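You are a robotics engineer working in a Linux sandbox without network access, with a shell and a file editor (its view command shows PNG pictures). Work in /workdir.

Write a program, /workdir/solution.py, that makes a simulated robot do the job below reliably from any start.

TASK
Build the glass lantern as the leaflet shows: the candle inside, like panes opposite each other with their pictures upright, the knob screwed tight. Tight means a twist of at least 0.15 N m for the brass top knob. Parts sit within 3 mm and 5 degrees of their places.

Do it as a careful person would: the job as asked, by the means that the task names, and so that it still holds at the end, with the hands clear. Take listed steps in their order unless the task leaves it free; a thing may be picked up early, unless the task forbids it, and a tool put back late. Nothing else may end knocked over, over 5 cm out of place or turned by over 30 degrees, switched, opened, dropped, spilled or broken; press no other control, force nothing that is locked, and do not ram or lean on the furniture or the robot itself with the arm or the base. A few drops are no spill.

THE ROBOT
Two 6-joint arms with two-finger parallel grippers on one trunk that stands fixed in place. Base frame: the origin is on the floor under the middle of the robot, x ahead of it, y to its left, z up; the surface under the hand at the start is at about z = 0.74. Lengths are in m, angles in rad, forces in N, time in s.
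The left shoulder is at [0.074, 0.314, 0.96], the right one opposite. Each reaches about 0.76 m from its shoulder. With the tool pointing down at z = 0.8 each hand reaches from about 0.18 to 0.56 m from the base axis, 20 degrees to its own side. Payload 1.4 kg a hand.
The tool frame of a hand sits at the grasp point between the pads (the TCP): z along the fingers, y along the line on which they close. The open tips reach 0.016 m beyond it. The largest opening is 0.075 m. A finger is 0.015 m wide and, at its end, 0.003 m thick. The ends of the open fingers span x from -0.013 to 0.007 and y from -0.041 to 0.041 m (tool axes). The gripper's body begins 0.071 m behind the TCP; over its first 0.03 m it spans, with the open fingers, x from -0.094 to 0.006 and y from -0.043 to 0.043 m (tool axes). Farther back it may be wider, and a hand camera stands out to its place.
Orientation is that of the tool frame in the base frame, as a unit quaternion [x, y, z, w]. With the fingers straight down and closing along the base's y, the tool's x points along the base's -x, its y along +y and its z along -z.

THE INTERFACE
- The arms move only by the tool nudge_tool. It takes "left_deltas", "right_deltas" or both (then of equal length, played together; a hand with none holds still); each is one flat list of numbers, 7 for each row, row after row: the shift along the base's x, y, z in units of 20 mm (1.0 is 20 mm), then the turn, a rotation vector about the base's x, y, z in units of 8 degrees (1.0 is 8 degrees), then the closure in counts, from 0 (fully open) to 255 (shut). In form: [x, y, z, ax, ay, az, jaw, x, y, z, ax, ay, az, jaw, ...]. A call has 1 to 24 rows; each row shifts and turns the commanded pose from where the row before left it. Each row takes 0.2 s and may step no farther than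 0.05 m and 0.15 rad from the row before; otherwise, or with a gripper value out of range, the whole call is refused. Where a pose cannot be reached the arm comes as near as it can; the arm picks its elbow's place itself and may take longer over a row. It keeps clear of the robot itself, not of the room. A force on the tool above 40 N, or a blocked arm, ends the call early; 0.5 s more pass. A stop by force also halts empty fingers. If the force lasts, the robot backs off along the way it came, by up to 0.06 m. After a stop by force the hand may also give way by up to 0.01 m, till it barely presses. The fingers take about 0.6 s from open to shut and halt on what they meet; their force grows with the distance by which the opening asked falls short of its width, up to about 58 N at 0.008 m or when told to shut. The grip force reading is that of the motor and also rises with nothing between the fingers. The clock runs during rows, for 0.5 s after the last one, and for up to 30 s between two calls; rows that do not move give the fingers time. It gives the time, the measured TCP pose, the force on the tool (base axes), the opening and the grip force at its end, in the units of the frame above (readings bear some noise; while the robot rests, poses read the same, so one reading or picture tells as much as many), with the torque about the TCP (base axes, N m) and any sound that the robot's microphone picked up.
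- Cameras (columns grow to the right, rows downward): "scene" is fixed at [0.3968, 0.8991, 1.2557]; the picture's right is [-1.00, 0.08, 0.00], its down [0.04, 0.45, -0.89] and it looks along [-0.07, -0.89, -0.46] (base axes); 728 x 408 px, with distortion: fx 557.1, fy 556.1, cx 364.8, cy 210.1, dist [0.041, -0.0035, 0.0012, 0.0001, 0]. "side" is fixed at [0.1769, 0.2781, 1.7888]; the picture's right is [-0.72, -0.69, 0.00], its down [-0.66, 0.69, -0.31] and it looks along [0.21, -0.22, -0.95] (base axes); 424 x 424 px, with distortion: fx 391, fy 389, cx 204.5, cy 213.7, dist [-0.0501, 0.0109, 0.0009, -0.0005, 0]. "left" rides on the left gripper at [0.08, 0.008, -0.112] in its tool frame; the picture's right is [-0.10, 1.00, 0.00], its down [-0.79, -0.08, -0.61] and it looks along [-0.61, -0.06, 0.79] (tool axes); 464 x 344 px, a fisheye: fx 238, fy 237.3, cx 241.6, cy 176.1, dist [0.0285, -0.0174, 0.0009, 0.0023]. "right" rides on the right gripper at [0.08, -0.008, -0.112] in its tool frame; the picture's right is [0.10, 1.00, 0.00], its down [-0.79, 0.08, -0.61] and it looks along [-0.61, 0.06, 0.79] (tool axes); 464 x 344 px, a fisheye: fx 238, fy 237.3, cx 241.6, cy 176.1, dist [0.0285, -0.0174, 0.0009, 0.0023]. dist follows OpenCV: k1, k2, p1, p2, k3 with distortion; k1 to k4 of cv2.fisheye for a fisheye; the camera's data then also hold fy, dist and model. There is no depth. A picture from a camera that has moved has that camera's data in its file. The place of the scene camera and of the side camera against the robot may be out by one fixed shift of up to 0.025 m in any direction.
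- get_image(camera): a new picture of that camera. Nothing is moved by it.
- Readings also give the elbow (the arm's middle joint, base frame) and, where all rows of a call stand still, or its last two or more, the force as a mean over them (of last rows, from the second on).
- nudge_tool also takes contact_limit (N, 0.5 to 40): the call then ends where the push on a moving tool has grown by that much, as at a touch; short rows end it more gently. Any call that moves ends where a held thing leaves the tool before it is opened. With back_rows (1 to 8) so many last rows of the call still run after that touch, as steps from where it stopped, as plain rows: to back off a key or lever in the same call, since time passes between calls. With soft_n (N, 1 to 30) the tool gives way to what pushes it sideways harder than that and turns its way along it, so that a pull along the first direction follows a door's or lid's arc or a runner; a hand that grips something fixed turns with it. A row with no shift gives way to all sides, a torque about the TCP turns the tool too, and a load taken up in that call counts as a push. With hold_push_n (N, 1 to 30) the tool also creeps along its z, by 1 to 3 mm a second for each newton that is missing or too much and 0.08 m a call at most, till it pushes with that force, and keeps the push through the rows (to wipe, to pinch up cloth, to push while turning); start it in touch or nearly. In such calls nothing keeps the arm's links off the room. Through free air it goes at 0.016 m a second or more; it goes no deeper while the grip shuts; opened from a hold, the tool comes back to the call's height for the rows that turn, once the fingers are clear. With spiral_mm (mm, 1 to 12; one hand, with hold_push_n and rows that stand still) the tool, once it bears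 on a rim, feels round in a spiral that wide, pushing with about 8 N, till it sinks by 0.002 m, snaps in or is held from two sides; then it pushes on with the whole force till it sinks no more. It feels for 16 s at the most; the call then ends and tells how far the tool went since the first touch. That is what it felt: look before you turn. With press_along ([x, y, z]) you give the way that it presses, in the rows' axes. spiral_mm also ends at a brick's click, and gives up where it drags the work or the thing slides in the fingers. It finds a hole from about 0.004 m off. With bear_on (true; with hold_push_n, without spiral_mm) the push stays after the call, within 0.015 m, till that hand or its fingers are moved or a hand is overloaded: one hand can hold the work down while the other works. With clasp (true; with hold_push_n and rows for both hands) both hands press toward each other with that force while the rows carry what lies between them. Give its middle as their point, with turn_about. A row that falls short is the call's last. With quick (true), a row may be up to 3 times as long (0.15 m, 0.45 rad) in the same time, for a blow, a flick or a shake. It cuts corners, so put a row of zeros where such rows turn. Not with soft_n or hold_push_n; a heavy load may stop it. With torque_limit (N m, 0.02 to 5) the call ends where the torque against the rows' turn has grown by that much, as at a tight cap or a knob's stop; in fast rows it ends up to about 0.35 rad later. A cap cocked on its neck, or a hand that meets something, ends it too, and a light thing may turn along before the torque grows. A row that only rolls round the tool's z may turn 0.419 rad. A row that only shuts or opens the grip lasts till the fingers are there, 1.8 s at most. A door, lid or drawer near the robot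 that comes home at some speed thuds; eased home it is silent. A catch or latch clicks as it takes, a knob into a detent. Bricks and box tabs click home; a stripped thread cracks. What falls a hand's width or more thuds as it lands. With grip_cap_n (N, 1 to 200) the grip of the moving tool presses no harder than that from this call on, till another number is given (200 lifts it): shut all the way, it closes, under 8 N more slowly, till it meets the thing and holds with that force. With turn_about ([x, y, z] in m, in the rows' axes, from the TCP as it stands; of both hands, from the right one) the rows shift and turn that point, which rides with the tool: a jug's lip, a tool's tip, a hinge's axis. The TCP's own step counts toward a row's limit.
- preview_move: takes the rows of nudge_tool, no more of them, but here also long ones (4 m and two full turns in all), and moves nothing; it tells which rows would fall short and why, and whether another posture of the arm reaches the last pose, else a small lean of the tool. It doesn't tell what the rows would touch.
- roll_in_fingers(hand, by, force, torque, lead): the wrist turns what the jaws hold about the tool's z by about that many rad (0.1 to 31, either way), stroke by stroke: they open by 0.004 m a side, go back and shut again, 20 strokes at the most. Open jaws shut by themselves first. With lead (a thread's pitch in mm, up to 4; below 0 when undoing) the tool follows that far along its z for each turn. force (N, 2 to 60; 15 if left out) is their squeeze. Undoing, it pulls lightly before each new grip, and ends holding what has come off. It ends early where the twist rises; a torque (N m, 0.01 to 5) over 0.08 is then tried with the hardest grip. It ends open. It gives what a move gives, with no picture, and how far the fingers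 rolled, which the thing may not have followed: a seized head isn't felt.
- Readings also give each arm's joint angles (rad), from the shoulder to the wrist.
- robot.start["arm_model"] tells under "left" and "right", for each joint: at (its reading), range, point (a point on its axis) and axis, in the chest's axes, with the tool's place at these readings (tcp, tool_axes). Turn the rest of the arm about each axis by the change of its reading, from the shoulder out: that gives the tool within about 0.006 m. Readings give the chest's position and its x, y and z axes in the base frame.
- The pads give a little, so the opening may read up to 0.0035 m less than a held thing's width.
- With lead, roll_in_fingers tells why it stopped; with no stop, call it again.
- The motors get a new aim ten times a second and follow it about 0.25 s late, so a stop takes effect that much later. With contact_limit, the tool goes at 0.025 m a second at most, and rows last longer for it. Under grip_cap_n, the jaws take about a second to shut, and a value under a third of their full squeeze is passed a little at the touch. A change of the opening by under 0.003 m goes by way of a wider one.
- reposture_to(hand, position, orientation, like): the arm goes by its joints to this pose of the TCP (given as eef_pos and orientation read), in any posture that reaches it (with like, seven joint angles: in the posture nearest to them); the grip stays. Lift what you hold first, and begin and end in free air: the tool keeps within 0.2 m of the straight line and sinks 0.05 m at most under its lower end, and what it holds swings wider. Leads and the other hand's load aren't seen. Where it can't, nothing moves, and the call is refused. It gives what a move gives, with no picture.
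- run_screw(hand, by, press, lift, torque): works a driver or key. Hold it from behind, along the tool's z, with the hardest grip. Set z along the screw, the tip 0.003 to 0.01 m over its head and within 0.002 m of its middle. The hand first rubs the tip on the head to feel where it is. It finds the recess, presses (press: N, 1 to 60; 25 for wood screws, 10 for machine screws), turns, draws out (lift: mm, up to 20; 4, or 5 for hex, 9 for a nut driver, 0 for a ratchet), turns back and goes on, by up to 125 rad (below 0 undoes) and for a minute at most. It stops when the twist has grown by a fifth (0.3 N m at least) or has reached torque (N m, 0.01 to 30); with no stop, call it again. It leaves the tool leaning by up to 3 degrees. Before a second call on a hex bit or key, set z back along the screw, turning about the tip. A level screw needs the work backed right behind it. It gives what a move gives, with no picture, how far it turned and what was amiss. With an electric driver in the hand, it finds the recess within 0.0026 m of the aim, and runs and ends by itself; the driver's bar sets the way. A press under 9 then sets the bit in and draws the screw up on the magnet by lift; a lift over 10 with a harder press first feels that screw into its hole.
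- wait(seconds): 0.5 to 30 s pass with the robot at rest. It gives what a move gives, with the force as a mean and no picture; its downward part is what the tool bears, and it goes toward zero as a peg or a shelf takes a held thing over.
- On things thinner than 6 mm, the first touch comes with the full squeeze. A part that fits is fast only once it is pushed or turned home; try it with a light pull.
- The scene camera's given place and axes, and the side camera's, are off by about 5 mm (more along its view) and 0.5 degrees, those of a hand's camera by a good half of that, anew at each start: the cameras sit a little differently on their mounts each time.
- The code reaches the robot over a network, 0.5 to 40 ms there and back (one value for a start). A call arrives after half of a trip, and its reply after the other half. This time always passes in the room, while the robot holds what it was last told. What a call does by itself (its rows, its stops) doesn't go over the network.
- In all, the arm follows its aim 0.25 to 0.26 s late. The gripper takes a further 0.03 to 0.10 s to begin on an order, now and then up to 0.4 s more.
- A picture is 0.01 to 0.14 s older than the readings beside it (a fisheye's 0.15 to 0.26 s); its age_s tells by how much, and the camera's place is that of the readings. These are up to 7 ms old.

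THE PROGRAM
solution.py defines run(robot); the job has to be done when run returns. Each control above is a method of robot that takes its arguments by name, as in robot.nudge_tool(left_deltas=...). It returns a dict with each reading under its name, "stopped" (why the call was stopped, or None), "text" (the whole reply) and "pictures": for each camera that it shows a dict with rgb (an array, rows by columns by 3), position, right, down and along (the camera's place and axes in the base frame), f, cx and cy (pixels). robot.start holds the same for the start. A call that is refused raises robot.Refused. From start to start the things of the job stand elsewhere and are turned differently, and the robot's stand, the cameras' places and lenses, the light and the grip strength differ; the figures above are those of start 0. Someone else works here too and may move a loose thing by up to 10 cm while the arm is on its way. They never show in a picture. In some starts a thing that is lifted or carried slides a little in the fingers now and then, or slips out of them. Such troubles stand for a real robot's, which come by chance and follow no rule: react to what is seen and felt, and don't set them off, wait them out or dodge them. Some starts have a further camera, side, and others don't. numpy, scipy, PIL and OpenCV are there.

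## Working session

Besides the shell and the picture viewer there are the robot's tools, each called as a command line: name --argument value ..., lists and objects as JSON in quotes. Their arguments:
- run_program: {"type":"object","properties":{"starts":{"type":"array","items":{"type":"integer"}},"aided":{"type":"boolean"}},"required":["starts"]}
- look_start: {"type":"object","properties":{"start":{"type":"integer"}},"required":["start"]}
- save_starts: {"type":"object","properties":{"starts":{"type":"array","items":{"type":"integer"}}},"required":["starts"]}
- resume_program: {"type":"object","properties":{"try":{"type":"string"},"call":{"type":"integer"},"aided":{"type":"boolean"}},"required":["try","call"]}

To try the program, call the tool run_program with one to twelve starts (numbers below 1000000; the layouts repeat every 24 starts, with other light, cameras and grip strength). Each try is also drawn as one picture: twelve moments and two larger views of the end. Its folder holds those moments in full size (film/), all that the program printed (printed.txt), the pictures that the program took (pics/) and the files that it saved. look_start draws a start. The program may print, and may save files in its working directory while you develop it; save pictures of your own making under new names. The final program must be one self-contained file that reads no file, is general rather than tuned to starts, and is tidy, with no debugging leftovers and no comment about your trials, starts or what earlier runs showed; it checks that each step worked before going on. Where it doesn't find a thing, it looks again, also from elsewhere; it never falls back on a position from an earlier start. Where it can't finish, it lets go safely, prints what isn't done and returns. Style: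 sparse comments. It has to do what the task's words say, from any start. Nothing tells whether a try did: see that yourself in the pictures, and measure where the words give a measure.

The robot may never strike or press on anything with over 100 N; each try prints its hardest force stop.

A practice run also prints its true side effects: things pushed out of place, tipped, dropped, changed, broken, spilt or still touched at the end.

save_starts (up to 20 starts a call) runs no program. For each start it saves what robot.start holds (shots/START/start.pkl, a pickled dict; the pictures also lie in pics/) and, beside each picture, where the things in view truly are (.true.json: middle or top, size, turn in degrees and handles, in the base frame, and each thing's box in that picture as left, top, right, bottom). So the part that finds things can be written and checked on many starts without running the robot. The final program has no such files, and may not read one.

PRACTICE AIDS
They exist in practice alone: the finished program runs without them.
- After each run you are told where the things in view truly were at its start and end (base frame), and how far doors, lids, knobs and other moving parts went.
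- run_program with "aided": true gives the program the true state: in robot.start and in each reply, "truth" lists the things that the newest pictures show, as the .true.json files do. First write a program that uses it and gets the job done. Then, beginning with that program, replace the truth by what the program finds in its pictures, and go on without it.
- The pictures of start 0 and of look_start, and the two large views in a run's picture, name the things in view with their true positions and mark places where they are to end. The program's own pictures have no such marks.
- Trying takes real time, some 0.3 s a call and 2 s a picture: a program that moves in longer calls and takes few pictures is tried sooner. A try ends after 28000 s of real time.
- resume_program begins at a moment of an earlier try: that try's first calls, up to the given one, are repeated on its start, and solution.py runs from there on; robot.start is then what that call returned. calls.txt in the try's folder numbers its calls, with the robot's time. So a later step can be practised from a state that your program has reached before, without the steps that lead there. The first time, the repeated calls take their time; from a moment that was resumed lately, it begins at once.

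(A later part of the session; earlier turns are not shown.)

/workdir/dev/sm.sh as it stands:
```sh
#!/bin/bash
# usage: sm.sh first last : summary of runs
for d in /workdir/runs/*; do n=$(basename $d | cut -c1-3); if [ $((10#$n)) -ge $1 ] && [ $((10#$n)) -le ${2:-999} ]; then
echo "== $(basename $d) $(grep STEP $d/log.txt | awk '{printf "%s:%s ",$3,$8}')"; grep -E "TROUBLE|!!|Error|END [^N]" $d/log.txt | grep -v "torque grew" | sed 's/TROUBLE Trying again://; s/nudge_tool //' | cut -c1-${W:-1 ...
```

run_program --starts '[85,88,95,84,82,78,73,79,76,94,77,74]' --aided true

```text
start 85: the program ran to its end; ended at 1532 s after 977 calls; force stops 0; side effects: none; picture: runs/041_start85/film.png
truly, at the start (base frame, m): lantern plinth middle [0.511, -0.003, 0.753], turned 32.0 degrees; grooved post middle [0.402, 0.19, 0.818], turned -90.0 degrees; grooved post middle [0.466, 0.19, 0.818], turned -90.0 degrees; grooved post middle [0.53, 0.19, 0.818], turned -90.0 degrees; grooved post middle [0.594, 0.19, 0.818], turned -90.0 degrees; sand dollar pane middle [0.469, 0.31, 0.805], turned -90.0 degrees; starfish pane middle [0.405, 0.31, 0.805], turned -90.0 degrees; starfish pane middle [0.533, 0.31, 0.805], turned -90.0 degrees; sand dollar pane middle [0.597, 0.31, 0.805], turned -90.0 degrees; brass candle cup middle [0.347, -0.11, 0.752], turned 173.0 degrees; stub candle middle [0.509, -0.286, 0.77], turned 28.0 degrees; lantern roof middle [0.626, -0.425, 0.781], turned 16.0 degrees; copper cowl middle [0.536, -0.169, 0.748], turned 167.0 degrees; brass top knob middle [0.354, -0.184, 0.754], turned 155.0 degrees; roof board middle [0.498, -0.33, 0.746], turned -90.0 degrees; pane board middle [0.498, 0.27, 0.749], turned -90.0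 degrees
truly, at the end (base frame, m): lantern plinth middle [0.385, 0.032, 0.753], turned 14.0 degrees; grooved post middle [0.421, 0.093, 0.826], turned -166.0 degrees; grooved post middle [0.324, 0.069, 0.826], turned -167.0 degrees; grooved post middle [0.348, -0.028, 0.826], turned -167.0 degrees; grooved post middle [0.445, -0.004, 0.826], turned -167.0 degrees; sand dollar pane middle [0.434, 0.044, 0.825], turned 103.0 degrees; starfish pane middle [0.374, 0.081, 0.825], turned -167.0 degrees; starfish pane middle [0.396, -0.016, 0.825], turned -167.0 degrees; sand dollar pane middle [0.336, 0.021, 0.825], turned 103.0 degrees; brass candle cup middle [0.385, 0.032, 0.766], turned -143.0 degrees; stub candle middle [0.387, 0.032, 0.776], turned 86.0 degrees; lantern roof middle [0.385, 0.032, 0.915], turned 14.0 degrees; copper cowl middle [0.385, 0.032, 0.926], turned 150.0 degrees; brass top knob middle [0.385, 0.032, 0.948], turned -20.0 degrees; roof board middle [0.498, -0.33, 0.746], turned -90.0 degrees; pane board middle [0.498, 0.27, 0.749], turned -90.0 degrees
ended

start 88: the program ran to its end; ended at 907 s after 756 calls; force stops 0; side effects: lantern pane1 is still touched; picture: runs/041_start88/film.png
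truly, at the start (base frame, m): lantern plinth middle [0.432, -0.046, 0.753], turned -65.0 degrees; grooved post middle [0.306, 0.124, 0.818], turned -85.0 degrees; grooved post middle [0.369, 0.13, 0.818], turned -85.0 degrees; grooved post middle [0.433, 0.135, 0.818], turned -85.0 degrees; grooved post middle [0.497, 0.14, 0.818], turned -85.0 degrees; sand dollar pane middle [0.362, 0.249, 0.805], turned -85.0 degrees; starfish pane middle [0.299, 0.244, 0.805], turned -85.0 degrees; starfish pane middle [0.426, 0.255, 0.805], turned -85.0 degrees; sand dollar pane middle [0.49, 0.26, 0.805], turned -85.0 degrees; brass candle cup middle [0.312, -0.538, 0.752], turned -3.0 degrees; stub candle middle [0.24, -0.429, 0.758], turned -26.0 degrees; lantern roof middle [0.424, -0.293, 0.781], turned 117.0 degrees; copper cowl middle [0.555, -0.467, 0.755], turned 83.0 degrees; brass top knob middle [0.299, -0.243, 0.754], turned 111.0 degrees; roof board middle [0.398, -0.38, 0.746], turned -90.0 degrees; pane board middle [0.394, 0.212, 0.749], turned -85.0 degrees
truly, at the end (base frame, m): lantern plinth middle [0.352, -0.035, 0.753], turned -90.0 degrees; grooved post middle [0.402, 0.016, 0.826], turned -90.0 degrees; grooved post middle [0.302, 0.015, 0.826], turned 179.0 degrees; grooved post middle [0.302, -0.085, 0.826], turned -180.0 degrees; grooved post middle [0.402, -0.084, 0.826], turned 180.0 degrees; sand dollar pane middle [0.361, 0.249, 0.805], turned -87.0 degrees; starfish pane middle [0.289, 0.25, 0.81], turned -87.0 degrees; starfish pane middle [0.425, 0.253, 0.805], turned -87.0 degrees; sand dollar pane middle [0.489, 0.257, 0.805], turned -87.0 degrees; brass candle cup middle [0.352, -0.034, 0.766], turned 87.0 degrees; stub candle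 middle [0.352, -0.035, 0.776], turned 49.0 degrees; lantern roof middle [0.424, -0.293, 0.781], turned 117.0 degrees; copper cowl middle [0.555, -0.467, 0.755], turned 83.0 degrees; brass top knob middle [0.299, -0.243, 0.754], turned 111.0 degrees; pane board middle [0.39, 0.211, 0.749], turned -87.0 degrees
Trying again: the pane would not go in.
Trying again: the pane would not go in.
Trying again: the pane would not go in.
The right hand is not clear: the pane is not where it was put.
FAILED 8 the pane and all steps after it, as the pane would not go in

start 95: the program ran to its end; ended at 1246 s after 729 calls; force stops 0; side effects: none; picture: runs/041_start95/film.png
truly, at the start (base frame, m): lantern plinth middle [0.35, 0.022, 0.753], turned -117.0 degrees; grooved post middle [0.352, 0.24, 0.818], turned -90.0 degrees; grooved post middle [0.416, 0.24, 0.818], turned -90.0 degrees; grooved post middle [0.48, 0.24, 0.818], turned -90.0 degrees; grooved post middle [0.544, 0.24, 0.818], turned -90.0 degrees; sand dollar pane middle [0.419, 0.36, 0.805], turned -90.0 degrees; starfish pane middle [0.355, 0.36, 0.805], turned -90.0 degrees; starfish pane middle [0.483, 0.36, 0.805], turned -90.0 degrees; sand dollar pane middle [0.547, 0.36, 0.805], turned -90.0 degrees; brass candle cup middle [0.563, -0.422, 0.759], turned -93.0 degrees; stub candle middle [0.613, -0.296, 0.758], turned -159.0 degrees; lantern roof middle [0.551, -0.126, 0.777], turned -172.0 degrees; copper cowl middle [0.472, -0.263, 0.76], turned 51.0 degrees; brass top knob middle [0.407, -0.227, 0.766], turned -102.0 degrees; pane board middle [0.448, 0.32, 0.749], turned -90.0 degrees; roof board middle [0.432, -0.274, 0.746], turned -94.0 degrees
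truly, at the end (base frame, m): lantern plinth middle [0.37, 0.088, 0.753], turned -150.0 degrees; grooved post middle [0.438, 0.069, 0.826], turned -61.0 degrees; grooved post middle [0.389, 0.156, 0.826], turned -151.0 degrees; grooved post middle [0.302, 0.107, 0.826], turned -151.0 degrees; grooved post middle [0.351, 0.02, 0.826], turned 119.0 degrees; sand dollar pane middle [0.346, 0.132, 0.825], turned -151.0 degrees; starfish pane middle [0.414, 0.112, 0.825], turned 119.0 degrees; starfish pane middle [0.326, 0.064, 0.825], turned 119.0 degrees; sand dollar pane middle [0.394, 0.044, 0.825], turned -151.0 degrees; brass candle cup middle [0.369, 0.088, 0.766], turned 37.0 degrees; stub candle middle [0.37, 0.089, 0.776], turned -115.0 degrees; lantern roof middle [0.37, 0.088, 0.915], turned -151.0 degrees; copper cowl middle [0.37, 0.087, 0.926], turned 94.0 degrees; brass top knob middle [0.37, 0.088, 0.948], turned -98.0 degrees; pane board middle [0.448, 0.32, 0.749], turned -90.0 degrees; roof board middle [0.432, -0.274, 0.746], turned -94.0 degrees
ended

start 84: the program ran to its end; ended at 1397 s after 866 calls; force stops 0; side effects: none; picture: runs/041_start84/film.png
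truly, at the start (base frame, m): lantern plinth middle [0.443, -0.008, 0.753], turned -136.0 degrees; grooved post middle [0.302, 0.187, 0.818], turned -90.0 degrees; grooved post middle [0.366, 0.187, 0.818], turned -90.0 degrees; grooved post middle [0.43, 0.188, 0.818], turned -90.0 degrees; grooved post middle [0.494, 0.188, 0.818], turned -90.0 degrees; sand dollar pane middle [0.368, 0.307, 0.805], turned -90.0 degrees; starfish pane middle [0.304, 0.307, 0.805], turned -90.0 degrees; starfish pane middle [0.432, 0.308, 0.805], turned -90.0 degrees; sand dollar pane middle [0.496, 0.308, 0.805], turned -90.0 degrees; brass candle cup middle [0.286, -0.436, 0.764], turned -66.0 degrees; stub candle middle [0.419, -0.497, 0.758], turned 81.0 degrees; lantern roof middle [0.433, -0.232, 0.781], turned 161.0 degrees; copper cowl middle [0.268, -0.339, 0.76], turned -100.0 degrees; brass top knob middle [0.475, -0.404, 0.766], turned 143.0 degrees; pane board middle [0.397, 0.267, 0.749], turned -90.0 degrees; roof board middle [0.396, -0.324, 0.746], turned -88.0 degrees
truly, at the end (base frame, m): lantern plinth middle [0.326, 0.046, 0.753], turned -166.0 degrees; grooved post middle [0.362, 0.107, 0.826], turned -166.0 degrees; grooved post middle [0.265, 0.082, 0.826], turned -166.0 degrees; grooved post middle [0.29, -0.015, 0.826], turned -166.0 degrees; grooved post middle [0.387, 0.01, 0.826], turned 14.0 degrees; sand dollar pane middle [0.314, 0.095, 0.825], turned -167.0 degrees; starfish pane middle [0.375, 0.058, 0.825], turned 103.0 degrees; starfish pane middle [0.277, 0.034, 0.825], turned 103.0 degrees; sand dollar pane middle [0.338, -0.003, 0.825], turned -167.0 degrees; brass candle cup middle [0.325, 0.046, 0.766], turned 9.0 degrees; stub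 candle middle [0.326, 0.046, 0.776], turned 156.0 degrees; lantern roof middle [0.326, 0.046, 0.915], turned -166.0 degrees; copper cowl middle [0.327, 0.046, 0.926], turned 79.0 degrees; brass top knob middle [0.326, 0.046, 0.948], turned -171.0 degrees; roof board middle [0.396, -0.324, 0.746], turned -88.0 degrees; pane board middle [0.397, 0.267, 0.749], turned -90.0 degrees
Trying again: the roof would not go in.
ended

start 82: the program ran to its end; ended at 1325 s after 774 calls; force stops 0; side effects: none; picture: runs/041_start82/film.png
truly, at the start (base frame, m): lantern plinth middle [0.493, 0.101, 0.753], turned 147.0 degrees; grooved post middle [0.352, 0.29, 0.818], turned -90.0 degrees; grooved post middle [0.416, 0.29, 0.818], turned -90.0 degrees; grooved post middle [0.48, 0.29, 0.818], turned -90.0 degrees; grooved post middle [0.544, 0.29, 0.818], turned -90.0 degrees; sand dollar pane middle [0.419, 0.41, 0.805], turned -90.0 degrees; starfish pane middle [0.355, 0.41, 0.805], turned -90.0 degrees; starfish pane middle [0.483, 0.41, 0.805], turned -90.0 degrees; sand dollar pane middle [0.547, 0.41, 0.805], turned -90.0 degrees; brass candle cup middle [0.471, -0.302, 0.764], turned -23.0 degrees; stub candle middle [0.334, -0.027, 0.758], turned -13.0 degrees; lantern roof middle [0.508, -0.097, 0.78], turned 73.0 degrees; copper cowl middle [0.386, -0.354, 0.759], turned -95.0 degrees; brass top knob middle [0.601, -0.284, 0.754], turned 67.0 degrees; roof board middle [0.448, -0.23, 0.746], turned -90.0 degrees; pane board middle [0.448, 0.37, 0.749], turned -90.0 degrees
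truly, at the end (base frame, m): lantern plinth middle [0.354, 0.12, 0.753], turned 119.0 degrees; grooved post middle [0.374, 0.188, 0.826], turned -151.0 degrees; grooved post middle [0.286, 0.139, 0.826], turned -151.0 degrees; grooved post middle [0.335, 0.052, 0.826], turned -151.0 degrees; grooved post middle [0.422, 0.101, 0.826], turned -151.0 degrees; sand dollar pane middle [0.331, 0.164, 0.825], turned -152.0 degrees; starfish pane middle [0.398, 0.144, 0.825], turned 118.0 degrees; starfish pane middle [0.31, 0.096, 0.825], turned 119.0 degrees; sand dollar pane middle [0.378, 0.076, 0.825], turned -152.0 degrees; brass candle cup middle [0.354, 0.121, 0.766], turned 126.0 degrees; stub candle middle [0.354, 0.119, 0.776], turned 17.0 degrees; lantern roof middle [0.354, 0.12, 0.915], turned 29.0 degrees; copper cowl middle [0.354, 0.12, 0.926], turned -14.0 degrees; brass top knob middle [0.354, 0.12, 0.948], turned -170.0 degrees; pane board middle [0.448, 0.37, 0.749], turned -90.0 degrees; roof board middle [0.448, -0.23, 0.746], turned -90.0 degrees
Trying again: the cowl slipped out of the fingers.
Trying again: the cowl slipped out of the fingers.
ended

start 78: the program ran to its end; ended at 1405 s after 818 calls; force stops 0; side effects: none; picture: runs/041_start78/film.png
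truly, at the start (base frame, m): lantern plinth middle [0.564, 0.089, 0.753], turned -39.0 degrees; grooved post middle [0.405, 0.302, 0.818], turned -86.0 degrees; grooved post middle [0.468, 0.307, 0.818], turned -86.0 degrees; grooved post middle [0.532, 0.312, 0.818], turned -86.0 degrees; grooved post middle [0.596, 0.317, 0.818], turned -86.0 degrees; sand dollar pane middle [0.462, 0.427, 0.805], turned -86.0 degrees; starfish pane middle [0.398, 0.422, 0.805], turned -86.0 degrees; starfish pane middle [0.526, 0.432, 0.805], turned -86.0 degrees; sand dollar pane middle [0.59, 0.437, 0.805], turned -86.0 degrees; brass candle cup middle [0.36, 0.078, 0.752], turned 52.0 degrees; stub candle middle [0.469, -0.083, 0.758], turned 159.0 degrees; lantern roof middle [0.434, -0.309, 0.781], turned -169.0 degrees; copper cowl middle [0.586, -0.365, 0.756], turned 31.0 degrees; brass top knob middle [0.662, -0.28, 0.754], turned -158.0 degrees; pane board middle [0.494, 0.39, 0.749], turned -86.0 degrees; roof board middle [0.498, -0.23, 0.746], turned -90.0 degrees
truly, at the end (base frame, m): lantern plinth middle [0.371, 0.089, 0.753], turned 15.0 degrees; grooved post middle [0.407, 0.15, 0.826], turned -166.0 degrees; grooved post middle [0.31, 0.125, 0.826], turned -165.0 degrees; grooved post middle [0.335, 0.028, 0.826], turned -166.0 degrees; grooved post middle [0.431, 0.053, 0.826], turned -166.0 degrees; sand dollar pane middle [0.359, 0.137, 0.825], turned -166.0 degrees; starfish pane middle [0.419, 0.101, 0.825], turned 104.0 degrees; starfish pane middle [0.322, 0.077, 0.825], turned 104.0 degrees; sand dollar pane middle [0.382, 0.04, 0.825], turned -166.0 degrees; brass candle cup middle [0.371, 0.088, 0.766], turned 51.0 degrees; stub candle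 middle [0.371, 0.089, 0.776], turned -96.0 degrees; lantern roof middle [0.371, 0.089, 0.915], turned -166.0 degrees; copper cowl middle [0.371, 0.088, 0.926], turned 150.0 degrees; brass top knob middle [0.371, 0.089, 0.948], turned 133.0 degrees; pane board middle [0.485, 0.389, 0.749], turned -86.0 degrees; roof board middle [0.498, -0.23, 0.746], turned -90.0 degrees
ended

start 73: the program ran to its end; ended at 1374 s after 807 calls; force stops 0; side effects: none; picture: runs/041_start73/film.png
truly, at the start (base frame, m): lantern plinth middle [0.411, 0.021, 0.753], turned -126.0 degrees; grooved post middle [0.402, 0.19, 0.818], turned -90.0 degrees; grooved post middle [0.466, 0.19, 0.818], turned -90.0 degrees; grooved post middle [0.53, 0.19, 0.818], turned -90.0 degrees; grooved post middle [0.594, 0.19, 0.818], turned -90.0 degrees; sand dollar pane middle [0.469, 0.31, 0.805], turned -90.0 degrees; starfish pane middle [0.405, 0.31, 0.805], turned -90.0 degrees; starfish pane middle [0.533, 0.31, 0.805], turned -90.0 degrees; sand dollar pane middle [0.597, 0.31, 0.805], turned -90.0 degrees; brass candle cup middle [0.396, -0.154, 0.752], turned -81.0 degrees; stub candle middle [0.453, -0.471, 0.764], turned 82.0 degrees; lantern roof middle [0.575, -0.237, 0.781], turned 145.0 degrees; copper cowl middle [0.337, -0.392, 0.754], turned 110.0 degrees; brass top knob middle [0.354, -0.269, 0.754], turned 114.0 degrees; roof board middle [0.498, -0.33, 0.746], turned -90.0 degrees; pane board middle [0.498, 0.27, 0.749], turned -90.0 degrees
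truly, at the end (base frame, m): lantern plinth middle [0.356, 0.061, 0.753], turned -90.0 degrees; grooved post middle [0.307, 0.111, 0.826], turned -90.0 degrees; grooved post middle [0.306, 0.011, 0.826], turned -91.0 degrees; grooved post middle [0.406, 0.01, 0.826], turned -91.0 degrees; grooved post middle [0.407, 0.11, 0.826], turned -91.0 degrees; sand dollar pane middle [0.357, 0.111, 0.825], turned 179.0 degrees; starfish pane middle [0.406, 0.06, 0.825], turned 89.0 degrees; starfish pane middle [0.306, 0.062, 0.825], turned 89.0 degrees; sand dollar pane middle [0.355, 0.011, 0.825], turned 179.0 degrees; brass candle cup middle [0.356, 0.061, 0.766], turned -30.0 degrees; stub candle middle [0.358, 0.062, 0.776], turned 148.0 degrees; lantern roof middle [0.356, 0.061, 0.915], turned -91.0 degrees; copper cowl middle [0.356, 0.06, 0.926], turned -100.0 degrees; brass top knob middle [0.356, 0.061, 0.948], turned -179.0 degrees; roof board middle [0.498, -0.33, 0.746], turned -90.0 degrees; pane board middle [0.494, 0.27, 0.749], turned -90.0 degrees
Trying again: the cup slipped out of the fingers.
ended

start 79: the program ran to its end; ended at 1489 s after 880 calls; force stops 0; side effects: none; picture: runs/041_start79/film.png
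truly, at the start (base frame, m): lantern plinth middle [0.539, -0.015, 0.753], turned -84.0 degrees; grooved post middle [0.347, 0.142, 0.818], turned -92.0 degrees; grooved post middle [0.411, 0.141, 0.818], turned -92.0 degrees; grooved post middle [0.475, 0.139, 0.818], turned -92.0 degrees; grooved post middle [0.539, 0.137, 0.818], turned -92.0 degrees; sand dollar pane middle [0.418, 0.261, 0.805], turned -92.0 degrees; starfish pane middle [0.354, 0.262, 0.805], turned -92.0 degrees; starfish pane middle [0.482, 0.259, 0.805], turned -92.0 degrees; sand dollar pane middle [0.546, 0.257, 0.805], turned -92.0 degrees; brass candle cup middle [0.28, -0.202, 0.752], turned -9.0 degrees; stub candle middle [0.45, -0.462, 0.77], turned 20.0 degrees; lantern roof middle [0.511, -0.301, 0.781], turned -151.0 degrees; copper cowl middle [0.337, -0.475, 0.76], turned 0.0 degrees; brass top knob middle [0.575, -0.519, 0.754], turned 113.0 degrees; roof board middle [0.461, -0.376, 0.746], turned -93.0 degrees; pane board middle [0.446, 0.22, 0.749], turned -92.0 degrees
truly, at the end (base frame, m): lantern plinth middle [0.337, -0.032, 0.753], turned -90.0 degrees; grooved post middle [0.387, 0.018, 0.826], turned -90.0 degrees; grooved post middle [0.287, 0.018, 0.826], turned -90.0 degrees; grooved post middle [0.287, -0.082, 0.826], turned -180.0 degrees; grooved post middle [0.387, -0.082, 0.826], turned 180.0 degrees; sand dollar pane middle [0.387, -0.033, 0.825], turned -91.0 degrees; starfish pane middle [0.338, 0.018, 0.825], turned -1.0 degrees; starfish pane middle [0.337, -0.082, 0.825], turned -1.0 degrees; sand dollar pane middle [0.287, -0.032, 0.825], turned -91.0 degrees; brass candle cup middle [0.337, -0.033, 0.766], turned 5.0 degrees; stub candle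 middle [0.337, -0.034, 0.776], turned 95.0 degrees; lantern roof middle [0.337, -0.032, 0.915], turned 180.0 degrees; copper cowl middle [0.337, -0.033, 0.926], turned 74.0 degrees; brass top knob middle [0.337, -0.032, 0.948], turned 166.0 degrees; roof board middle [0.461, -0.376, 0.746], turned -93.0 degrees; pane board middle [0.445, 0.22, 0.749], turned -92.0 degrees
Trying again: the knob is not where it was.
Trying again: the knob cannot be found.
ended

start 76: the program ran to its end; ended at 1385 s after 822 calls; force stops 0; side effects: none; picture: runs/041_start76/film.png
truly, at the start (base frame, m): lantern plinth middle [0.438, 0.148, 0.753], turned 141.0 degrees; grooved post middle [0.3, 0.36, 0.818], turned -88.0 degrees; grooved post middle [0.364, 0.362, 0.818], turned -88.0 degrees; grooved post middle [0.428, 0.364, 0.818], turned -88.0 degrees; grooved post middle [0.492, 0.367, 0.818], turned -88.0 degrees; sand dollar pane middle [0.363, 0.482, 0.805], turned -88.0 degrees; starfish pane middle [0.299, 0.48, 0.805], turned -88.0 degrees; starfish pane middle [0.427, 0.484, 0.805], turned -88.0 degrees; sand dollar pane middle [0.491, 0.487, 0.805], turned -88.0 degrees; brass candle cup middle [0.266, 0.127, 0.752], turned -178.0 degrees; stub candle middle [0.318, -0.088, 0.77], turned -151.0 degrees; lantern roof middle [0.478, -0.055, 0.781], turned -144.0 degrees; copper cowl middle [0.407, -0.269, 0.76], turned 87.0 degrees; brass top knob middle [0.376, -0.201, 0.766], turned -43.0 degrees; roof board middle [0.398, -0.18, 0.746], turned -90.0 degrees; pane board middle [0.393, 0.443, 0.749], turned -88.0 degrees
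truly, at the end (base frame, m): lantern plinth middle [0.298, 0.152, 0.753], turned 121.0 degrees; grooved post middle [0.316, 0.221, 0.826], turned -150.0 degrees; grooved post middle [0.23, 0.171, 0.826], turned -150.0 degrees; grooved post middle [0.28, 0.084, 0.826], turned -150.0 degrees; grooved post middle [0.367, 0.134, 0.826], turned -150.0 degrees; sand dollar pane middle [0.274, 0.196, 0.825], turned -151.0 degrees; starfish pane middle [0.341, 0.177, 0.825], turned 120.0 degrees; starfish pane middle [0.255, 0.128, 0.825], turned 119.0 degrees; sand dollar pane middle [0.323, 0.109, 0.825], turned -150.0 degrees; brass candle cup middle [0.298, 0.152, 0.766], turned -157.0 degrees; stub candle middle [0.3, 0.152, 0.776], turned 162.0 degrees; lantern roof middle [0.298, 0.152, 0.915], turned -150.0 degrees; copper cowl middle [0.298, 0.153, 0.926], turned -165.0 degrees; brass top knob middle [0.298, 0.152, 0.948], turned -10.0 degrees; pane board middle [0.393, 0.443, 0.749], turned -88.0 degrees; roof board middle [0.399, -0.18, 0.746], turned -90.0 degrees
Trying again: the cowl was missed.
Trying again: the cowl was missed.
Trying again: the cowl was missed.
Trying again: the cowl does not sit in its place.
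ended

start 94: the program ran to its end; ended at 554 s after 285 calls; force stops 0; side effects: none; picture: runs/041_start94/film.png
truly, at the start (base frame, m): lantern plinth middle [0.437, 0.171, 0.753], turned -1.0 degrees; grooved post middle [0.397, 0.351, 0.818], turned -89.0 degrees; grooved post middle [0.461, 0.353, 0.818], turned -89.0 degrees; grooved post middle [0.525, 0.354, 0.818], turned -89.0 degrees; grooved post middle [0.589, 0.356, 0.818], turned -89.0 degrees; sand dollar pane middle [0.462, 0.473, 0.805], turned -89.0 degrees; starfish pane middle [0.398, 0.471, 0.805], turned -89.0 degrees; starfish pane middle [0.525, 0.474, 0.805], turned -89.0 degrees; sand dollar pane middle [0.589, 0.476, 0.805], turned -89.0 degrees; brass candle cup middle [0.383, -0.063, 0.764], turned 86.0 degrees; stub candle middle [0.37, 0.01, 0.758], turned -35.0 degrees; lantern roof middle [0.591, -0.07, 0.781], turned -105.0 degrees; copper cowl middle [0.5, -0.298, 0.76], turned 116.0 degrees; brass top knob middle [0.581, -0.351, 0.754], turned -131.0 degrees; roof board middle [0.498, -0.18, 0.746], turned -90.0 degrees; pane board middle [0.491, 0.434, 0.749], turned -89.0 degrees
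truly, at the end (base frame, m): lantern plinth middle [0.385, 0.073, 0.753], turned -75.0 degrees; grooved post middle [0.413, 0.351, 0.818], turned -89.0 degrees; grooved post middle [0.461, 0.353, 0.818], turned -89.0 degrees; grooved post middle [0.525, 0.354, 0.818], turned -89.0 degrees; grooved post middle [0.589, 0.356, 0.818], turned -89.0 degrees; sand dollar pane middle [0.462, 0.473, 0.805], turned -89.0 degrees; starfish pane middle [0.398, 0.471, 0.805], turned -89.0 degrees; starfish pane middle [0.526, 0.474, 0.805], turned -89.0 degrees; sand dollar pane middle [0.59, 0.476, 0.805], turned -89.0 degrees; brass candle cup middle [0.384, 0.074, 0.766], turned 26.0 degrees; stub candle middle [0.384, 0.074, 0.776], turned -109.0 degrees; lantern roof middle [0.591, -0.07, 0.781], turned -105.0 degrees; copper cowl middle [0.5, -0.298, 0.76], turned 116.0 degrees; brass top knob middle [0.581, -0.351, 0.754], turned -131.0 degrees; pane board middle [0.491, 0.434, 0.749], turned -89.0 degrees
Trying again: the post is not where it was.
Trying again: the post cannot be found.
Trying again: there is no way to carry the post.
Trying again: there is no way to carry the post.
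Trying again: there is no way to carry the post.
FAILED 4 the post and all steps after it, as there is no way to carry the post

start 77: the program ran to its end; ended at 1242 s after 717 calls; force stops 0; side effects: none; picture: runs/041_start77/film.png
truly, at the start (base frame, m): lantern plinth middle [0.422, 0.068, 0.753], turned -126.0 degrees; grooved post middle [0.402, 0.34, 0.818], turned -90.0 degrees; grooved post middle [0.466, 0.34, 0.818], turned -90.0 degrees; grooved post middle [0.53, 0.34, 0.818], turned -90.0 degrees; grooved post middle [0.594, 0.34, 0.818], turned -90.0 degrees; sand dollar pane middle [0.469, 0.46, 0.805], turned -90.0 degrees; starfish pane middle [0.405, 0.46, 0.805], turned -90.0 degrees; starfish pane middle [0.533, 0.46, 0.805], turned -90.0 degrees; sand dollar pane middle [0.597, 0.46, 0.805], turned -90.0 degrees; brass candle cup middle [0.643, 0.046, 0.752], turned 13.0 degrees; stub candle middle [0.578, -0.017, 0.76], turned 6.0 degrees; lantern roof middle [0.546, -0.175, 0.781], turned 91.0 degrees; copper cowl middle [0.385, -0.271, 0.76], turned 45.0 degrees; brass top knob middle [0.458, -0.321, 0.754], turned -80.0 degrees; roof board middle [0.498, -0.18, 0.746], turned -90.0 degrees; pane board middle [0.498, 0.42, 0.749], turned -90.0 degrees
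truly, at the end (base frame, m): lantern plinth middle [0.385, 0.074, 0.753], turned -166.0 degrees; grooved post middle [0.422, 0.134, 0.826], turned -76.0 degrees; grooved post middle [0.325, 0.11, 0.826], turned -166.0 degrees; grooved post middle [0.349, 0.013, 0.826], turned -76.0 degrees; grooved post middle [0.446, 0.037, 0.826], turned -166.0 degrees; sand dollar pane middle [0.374, 0.122, 0.825], turned -167.0 degrees; starfish pane middle [0.434, 0.085, 0.825], turned 103.0 degrees; starfish pane middle [0.337, 0.062, 0.825], turned 103.0 degrees; sand dollar pane middle [0.397, 0.025, 0.825], turned -167.0 degrees; brass candle cup middle [0.386, 0.073, 0.766], turned -2.0 degrees; stub candle middle [0.384, 0.075, 0.776], turned 16.0 degrees; lantern roof middle [0.385, 0.074, 0.915], turned 104.0 degrees; copper cowl middle [0.386, 0.073, 0.926], turned 89.0 degrees; brass top knob middle [0.385, 0.074, 0.948], turned -123.0 degrees; pane board middle [0.497, 0.42, 0.749], turned -90.0 degrees
truly, parts that move: brown carton back bottom flap turns from 90 (shut) to 0 (open) degrees: 0 at the start, 0 to 0 on the way, 0 at the end; brown carton front bottom flap turns from 90 (shut) to 0 (open) degrees: 0 at the start, 0 to 0 on the way, 0 at the end
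Trying again: the cowl slipped out of the fingers.
ended

start 74: the program ran to its end; ended at 1388 s after 862 calls; force stops 0; side effects: none; picture: runs/041_start74/film.png
truly, at the start (base frame, m): lantern plinth middle [0.487, 0.12, 0.753], turned 119.0 degrees; grooved post middle [0.4, 0.28, 0.818], turned -87.0 degrees; grooved post middle [0.464, 0.282, 0.818], turned -87.0 degrees; grooved post middle [0.527, 0.285, 0.818], turned -87.0 degrees; grooved post middle [0.591, 0.288, 0.818], turned -87.0 degrees; sand dollar pane middle [0.461, 0.402, 0.805], turned -87.0 degrees; starfish pane middle [0.397, 0.4, 0.805], turned -87.0 degrees; starfish pane middle [0.525, 0.405, 0.805], turned -87.0 degrees; sand dollar pane middle [0.589, 0.408, 0.805], turned -87.0 degrees; brass candle cup middle [0.351, -0.047, 0.752], turned -145.0 degrees; stub candle middle [0.367, -0.277, 0.77], turned -86.0 degrees; lantern roof middle [0.548, -0.19, 0.781], turned -90.0 degrees; copper cowl middle [0.545, -0.41, 0.748], turned 121.0 degrees; brass top knob middle [0.532, -0.064, 0.754], turned 147.0 degrees; roof board middle [0.498, -0.23, 0.746], turned -90.0 degrees; pane board middle [0.492, 0.364, 0.749], turned -87.0 degrees
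truly, at the end (base frame, m): lantern plinth middle [0.373, 0.101, 0.753], turned 120.0 degrees; grooved post middle [0.392, 0.17, 0.826], turned -150.0 degrees; grooved post middle [0.305, 0.12, 0.826], turned -151.0 degrees; grooved post middle [0.354, 0.033, 0.826], turned 119.0 degrees; grooved post middle [0.441, 0.083, 0.826], turned -151.0 degrees; sand dollar pane middle [0.349, 0.145, 0.825], turned -151.0 degrees; starfish pane middle [0.417, 0.126, 0.825], turned 119.0 degrees; starfish pane middle [0.329, 0.077, 0.825], turned 119.0 degrees; sand dollar pane middle [0.397, 0.058, 0.825], turned -151.0 degrees; brass candle cup middle [0.373, 0.101, 0.766], turned -130.0 degrees; stub candle middle [0.373, 0.101, 0.776], turned 64.0 degrees; lantern roof middle [0.373, 0.101, 0.915], turned -61.0 degrees; copper cowl middle [0.373, 0.102, 0.926], turned -166.0 degrees; brass top knob middle [0.373, 0.101, 0.948], turned -87.0 degrees; pane board middle [0.492, 0.364, 0.749], turned -87.0 degrees; roof board middle [0.498, -0.23, 0.746], turned -90.0 degrees
ended
```

```bash
cd /workdir; dev/sm.sh 41; sed -n '/STEP 7/,$p' runs/041_start88/log.txt | grep -v route | cut -c1-175 | head -60
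```

```text
== 041_start73 0:52 1:90 2:147 3:189 4:225 5:262 6:298 7:332 8:372 9:424 10:474 11:519 12:566 13:598 14:805 
103   !! stopped in row 19 (right hand): the held thing left the tool; the commanded pose is now the measured one | right joints a
104   !! wait None | 
104  the cup slipped out of the fingers.
== 041_start74 0:53 1:89 2:152 3:190 4:219 5:250 6:299 7:341 8:383 9:443 10:554 11:597 12:639 13:682 14:860 
== 041_start76 0:53 1:102 2:130 3:161 4:188 5:219 6:253 7:284 8:354 9:400 10:448 11:497 12:537 13:658 14:820 
551  the cowl was missed.
574  the cowl was missed.
594  the cowl was missed.
643  the cowl does not sit in its place.
== 041_start77 0:54 1:86 2:114 3:144 4:179 5:208 6:246 7:276 8:317 9:364 10:410 11:455 12:498 13:556 14:715 
512   !! stopped in row 6 (right hand): the held thing left the tool; the commanded pose is now the measured one | right joints al
513   !! wait None | 
513  the cowl slipped out of the fingers.
== 041_start78 0:55 1:107 2:133 3:162 4:192 5:227 6:266 7:309 8:356 9:401 10:457 11:509 12:558 13:588 14:816 
== 041_start79 0:50 1:92 2:119 3:155 4:193 5:227 6:283 7:326 8:371 9:419 10:475 11:526 12:565 13:609 14:877 
612  the knob is not where it was.
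708  the knob cannot be found.
== 041_start82 0:50 1:84 2:109 3:143 4:170 5:202 6:239 7:278 8:324 9:367 10:416 11:466 12:516 13:594 14:772 
533   !! stopped in row 19 (right hand): the held thing left the tool; the commanded pose is now the measured one | right joints a
534   !! wait None | 
534  the cowl slipped out of the fingers.
557   !! stopped in row 6 (right hand): the held thing left the tool; the commanded pose is now the measured one | right joints al
558   !! wait None | 
558  the cowl slipped out of the fingers.
== 041_start84 0:50 1:85 2:108 3:135 4:183 5:214 6:252 7:287 8:331 9:379 10:430 11:477 12:657 13:698 14:864 
593  the roof would not go in.
== 041_start85 0:53 1:93 2:122 3:162 4:210 5:253 6:286 7:319 8:362 9:410 10:460 11:510 12:554 13:589 14:974 
== 041_start88 0:55 1:86 2:110 3:137 4:173 5:203 6:241 7:280 
407  the pane would not go in.
519  the pane would not go in.
633  the pane would not go in.
756 END the pane and all steps after it, as the pane would not go in
== 041_start94 0:52 1:107 2:136 3:169 
174  the post is not where it was.
250  the post cannot be found.
283  there is no way to carry the post.
283  there is no way to carry the post.
283  there is no way to carry the post.
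285 END the post and all steps after it, as there is no way to carry the post
== 041_start95 0:52 1:96 2:121 3:150 4:181 5:220 6:255 7:296 8:340 9:391 10:435 11:493 12:534 13:566 14:726 
282 STEP 7 done; resume at call 280 clock 477 cpu 4
282  pick pane right cost 1.28 pitch -40 lean 0
287   resight pane True m0.85 f0.74 n122 err[0.1 -8.8 -0.1] t4/4 0.1s
287  pick pane right cost 1.27 pitch -30 lean 0
289   resight pane True m0.86 f0.66 n126 err[0.3 -7.4 -0.1] t4/4 0.1s
295  insert pane
301   work 99 79 71 51 - | 76 69 84 65 81 off[9.8 -4.3 169.3][-0.1 1.0 0.4] rel[-1.4 -0.2 1.9] t1 m58 n219 g[-8.2 -0.4 96.1][-0.0 -30.2 -0.4]
307   work 95 86 71 84 89 | 77 67 83 68 80 off[-3.9 -1.0 133.9][0.4 1.4 -1.0] rel[-2.2 -1.6 1.3] t1 m53 n220 g[-7.8 0.6 97.3][0.2 -31.3 1.0]
310   work 97 27 72 81 85 | 73 59 83 70 81 off[0.2 -1.6 135.6][0.2 -0.9 -1.7] rel[-3.6 -1.5 2.3] t1 m57 n219 g[-6.4 0.6 97.5][0.0 -30.5 0.9]
314   work 96 33 76 84 77 | 77 77 84 70 80 off[-1.5 -1.7 134.8][0.0 0.1 -0.9] rel[-3.9 -1.8 1.6] t0 m62 n219 g[-5.6 0.6 97.1][-0.0 -30.4 0.6]
317   work 96 33 76 84 91 | 76 76 82 72 80 off[0.1 1.0 135.6][-0.0 -0.0 0.3] rel[-3.9 -1.6 1.3] t0 m59 n216 g[-5.6 0.5 97.2][0.0 -30.4 0.5]
318     slide [0.9 1.3 128.0][-0.1 -0.1 2.9] aim z 124.0 F [-0.3 -0.2 -0.5]
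320   work 95 36 72 84 90 | 75 75 84 71 80 off[0.6 0.7 127.2][-0.1 -0.0 0.5] rel[-4.6 -1.7 1.9] t0 m60 n211 g[-5.6 0.5 97.2][0.0 -30.4 0.5]
321     slide [5.7 -0.6 120.4][-0.7 -0.9 2.9] aim z 113.0 F [1.3 0.7 1.8]
323   work 97 36 78 87 88 | 77 76 82 70 81 off[4.1 -1.2 120.5][-0.8 -1.1 1.6] rel[-4.1 -1.1 1.2] t1 m55 n208 g[-5.6 0.5 97.2][0.0 -30.4 0.5]
324     slide [3.0 3.4 140.8][0.0 -0.6 2.5] aim z 139.0 F [-1.7 -0.5 -1.8]
326   work 98 35 73 79 - | 77 76 79 71 79 off[3.8 1.9 141.7][0.1 -0.5 1.0] rel[-3.8 -0.7 1.4] t1 m62 n209 g[-6.1 0.1 97.1][-0.1 -30.4 -0.1]
330   work 97 39 75 81 89 | 77 74 84 74 78 off[0.4 -0.6 136.4][0.0 -0.1 -0.8] rel[-4.2 -0.9 2.3] t0 m57 n219 g[-5.9 0.5 97.3][-0.1 -30.4 0.7]
332   work 98 37 76 82 89 | 75 74 83 76 78 off[0.1 -0.6 136.0][-0.0 0.1 -1.1] rel[-4.2 -1.9 1.8] t0 m62 n220 g[-6.2 0.6 97.4][0.1 -30.6 0.9]
334   work 98 38 75 82 89 | 78 74 82 74 79 off[0.4 0.3 136.1][0.2 0.1 -0.5] rel[-3.8 -1.3 1.9] t0 m57 n219 g[-6.5 0.3 97.2][-0.3 -30.6 0.5]
335     slide [0.9 1.8 124.4][0.1 0.2 2.3] aim z 124.0 F [ 0.8  0.6 -0.6]
337   work 95 36 76 87 81 | 74 76 83 72 79 off[-0.5 -0.7 125.2][-0.4 0.2 -0.0] rel[-4.1 -1.6 0.9] t1 m62 n209 g[-5.6 0.7 97.3][0.2 -30.6 0.8]
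338     slide [5.8 -2.6 120.1][-0.9 -1.2 1.9] aim z 113.0 F [0.2 0.  3.8]
340   work 99 39 73 86 97 | 78 75 81 69 79 off[3.2 -1.6 120.1][-0.9 -1.4 0.8] rel[-4.3 -1.4 0.8] t2 m58 n208 g[-5.6 0.7 97.3][0.2 -30.6 0.8]
341     slide [2.8 3.1 138.8][0.3 -0.6 1.8] aim z 139.0 F [-1.1  0.3 -1.2]
343   work 98 30 73 81 - | 77 73 82 77 77 off[2.7 1.1 139.4][0.3 -0.5 0.1] rel[-3.5 -2.2 1.1] t1 m55 n216 g[-6.3 0.5 97.1][0.1 -30.6 0.5]
346   work 96 40 70 83 83 | 78 75 80 75 77 off[-1.7 -0.6 136.2][0.1 0.2 -0.3] rel[-3.5 -1.3 2.0] t0 m60 n218 g[-6.0 0.7 97.2][0.0 -30.5 0.9]
347     slide [-2.1 -1.0 124.6][-0.2 0.1 2.0] aim z 124.0 F [ 0.8  0.4 -0.4]
349   work 95 39 76 86 75 | 79 74 83 74 79 off[-2.2 -1.4 123.8][-0.0 0.1 -0.5] rel[-4.6 -1.4 1.8] t0 m59 n212 g[-6.0 0.7 97.2][0.0 -30.5 0.9]
350     slide [0.9 -3.2 121.0][-1.1 -0.5 2.4] aim z 113.0 F [4.5 1.2 3.6]
352   work 97 34 73 86 87 | 75 59 80 73 77 off[-2.2 -1.1 121.6][-1.7 -0.6 -0.7] rel[-3.8 -0.7 1.1] t2 m63 n209 g[-6.0 0.7 97.2][0.0 -30.5 0.9]
353     slide [-1.8 0.3 138.1][-0.9 -0.2 1.9] aim z 139.0 F [-0.7 -1.  -1.5]
355   work 96 38 74 83 97 | 79 73 80 75 79 off[-2.2 -1.3 138.5][-0.6 0.2 0.7] rel[-3.9 -0.8 2.3] t1 m59 n215 g[-6.4 0.4 97.2][-0.1 -30.7 0.6]
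359   work 97 42 79 81 59 | 76 74 81 76 78 off[0.2 -0.8 134.3][0.4 0.1 -0.2] rel[-3.8 -0.9 1.1] t0 m53 n220 g[-6.3 0.3 97.2][-0.3 -30.6 0.4]
362   work 98 36 72 82 92 | 76 74 81 76 78 off[1.9 0.0 135.5][0.0 0.1 -0.3] rel[-3.8 -1.7 1.3] t0 m61 n220 g[-6.1 0.7 97.4][0.0 -30.6 0.9]
363     slide [2.2 0.9 126.2][-0.1 0.0 2.1] aim z 124.0 F [ 1.5  0.3 -0.6]
365   work 97 39 76 84 94 | 75 75 80 76 77 off[2.0 0.6 125.7][-0.1 0.1 0.0] rel[-3.8 -1.0 1.6] t0 m60 n209 g[-6.1 0.7 97.4][0.0 -30.6 0.9]
366     slide [6.0 -0.7 119.9][-0.6 -1.0 2.3] aim z 113.0 F [1.4 0.7 1.1]
368   work 99 38 74 86 96 | 79 78 82 73 81 off[4.8 -0.6 119.9][-0.6 -1.1 0.8] rel[-3.6 -1.1 0.7] t2 m50 n207 g[-6.1 0.7 97.4][0.0 -30.6 0.9]
369     slide [3.9 1.9 139.2][0.0 -0.6 2.2] aim z 139.0 F [-0.3 -1.1 -0.7]
371   work 98 32 72 81 - | 74 72 81 75 76 off[3.8 1.4 140.0][-0.1 -0.7 0.8] rel[-3.1 -1.3 1.7] t1 m57 n210 g[-6.3 0.3 97.1][-0.1 -30.4 0.3]
375   work 97 38 72 86 82 | 75 72 81 75 78 off[-3.0 -0.5 135.1][0.3 -0.0 -0.2] rel[-4.2 -0.5 2.0] t0 m61 n215 g[-5.9 0.4 97.3][-0.2 -30.5 0.6]
385   work 94 39 74 84 76 | 73 73 82 75 79 off[-2.9 -0.6 134.8][0.2 0.4 -0.1] rel[-3.8 -0.8 1.5] t0 m60 n219 g[-6.0 0.5 97.3][-0.2 -30.5 0.6]
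386     slide [-0.4 0.9 124.3][0.0 -0.2 2.2] aim z 124.0 F [1.2 0.1 0.1]
388   work 96 39 75 85 94 | 76 74 81 74 81 off[-1.3 0.8 124.0][0.1 -0.4 -0.1] rel[-3.8 -1.2 0.8] t1 m57 n212 g[-6.0 0.5 97.3][-0.2 -30.5 0.6]
389     slide [4.0 -3.0 119.8][-0.9 -1.3 2.1] aim z 113.0 F [1.5 0.6 1.6]
391   work 97 29 76 85 93 | 79 69 85 72 81 off[1.1 -1.7 120.4][-1.1 -1.6 2.3] rel[-3.1 -0.1 1.1] t2 m63 n201 g[-5.8 0.1 97.0][-0.4 -30.4 -0.0]
392     slide [1.4 1.7 138.5][-0.3 -0.5 3.0] aim z 139.0 F [-0.3 -0.3 -1. ]
394   work 97 34 72 83 88 | 74 71 80 76 77 off[0.7 0.1 138.5][-0.1 -0.2 0.5] rel[-3.1 -0.5 2.3] t1 m56 n214 g[-6.5 0.4 97.3][-0.3 -30.4 0.7]
400   work 97 37 73 82 88 | 73 72 79 78 79 off[2.3 -0.7 136.1][-0.3 0.0 0.1] rel[-3.5 -1.1 1.9] t1 m54 n220 g[-6.5 0.3 97.2][-0.2 -30.5 0.5]
401     slide [2.8 1.4 125.6][0.1 0.1 2.2] aim z 124.0 F [ 0.5  0.4 -0.3]
403   work 96 34 76 83 83 | 73 76 80 77 77 off[2.7 0.7 125.5][-0.0 0.1 0.6] rel[-3.1 -0.8 1.3] t0 m53 n210 g[-6.5 0.3 97.2][-0.2 -30.5 0.5]
404     slide [6.7 -0.8 120.7][-0.5 -0.9 1.9] aim z 113.0 F [1.3 1.1 2. ]
406   work 98 38 77 82 93 | 77 79 79 73 80 off[4.2 -1.1 120.5][-1.0 -1.1 0.7] rel[-3.8 -1.3 1.1] t2 m57 n212 g[-5.6 0.6 97.4][0.2 -30.4 0.7]
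407     slide [2.6 1.4 138.4][-0.5 -0.4 1.2] aim z 139.0 F [-1.2 -0.8 -1.3]
407  inserted [2.6 1.4 138.4][-0.5 -0.4 1.2] F [-1.2 -0.8 -1.3]
407 TROUBLE Trying again: the pane would not go in.
407  insert pane
414   work 98 36 73 67 - | 76 73 78 80 76 off[2.7 0.1 165.8][0.3 -0.0 -0.7] rel[-4.2 0.3 2.6] t0 m61 n228 g[-6.3 0.2 96.6][-0.4 -30.3 0.3]
418   work 98 38 77 83 78 | 77 72 79 81 78 off[0.4 -0.4 136.0][0.2 0.2 -0.2] rel[-3.4 -0.3 1.7] t1 m57 n213 g[-6.6 0.3 97.0][-0.3 -30.7 0.5]
```

```bash
cd /workdir; wc -l src/*.py; ls; ls dev; ls -d tries/* runs/* 2>/dev/null | tail -20
```

```text
   199 src/a_geom.py
   178 src/b_shape.py
   216 src/c_view.py
   168 src/d_arm.py
    63 src/e_calib.py
   170 src/f_find.py
   273 src/g_bench.py
   214 src/h_hands.py
   275 src/i_fit.py
   232 src/j_job.py
  1988 total
__pycache__
dev
pics
runs
shots
solution.py
src
start0
v
cal0.py
cal_24.pkl
cal_25.pkl
cal_26.pkl
cal_27.pkl
cal_28.pkl
cal_29.pkl
cal_30.pkl
cal_31.pkl
cal_32.pkl
cal_33.pkl
cal_34.pkl
cal_35.pkl
cfg.json
col.pkl
col.py
e1.py
e2.py
e3.py
e4.py
ed.py
fake.py
find1.py
grips.py
harness.py
k1.py
kin.py
lg.sh
lib.py
masks.py
mk.sh
model.py
model2.py
mont.py
mv.py
pfit.py
posts.py
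replay.py
s1.pkl
s2.pkl
sight.py
sm.sh
states
sv_24
sv_25
sv_26
sv_27
sv_28
sv_29
sv_30
sv_31
sv_32
sv_33
sv_34
sv_35
tr.py
trace.py
vis0.py
x1.py
x2.py
x3.py
x4.py
xbase.py
runs/037_start68
runs/037_start69
runs/037_start70
runs/037_start71
runs/037_start72
runs/038_start68
runs/039_start68
runs/040_start68
runs/041_start73
runs/041_start74
runs/041_start76
runs/041_start77
runs/041_start78
runs/041_start79
runs/041_start82
runs/041_start84
runs/041_start85
runs/041_start88
runs/041_start94
runs/041_start95
```

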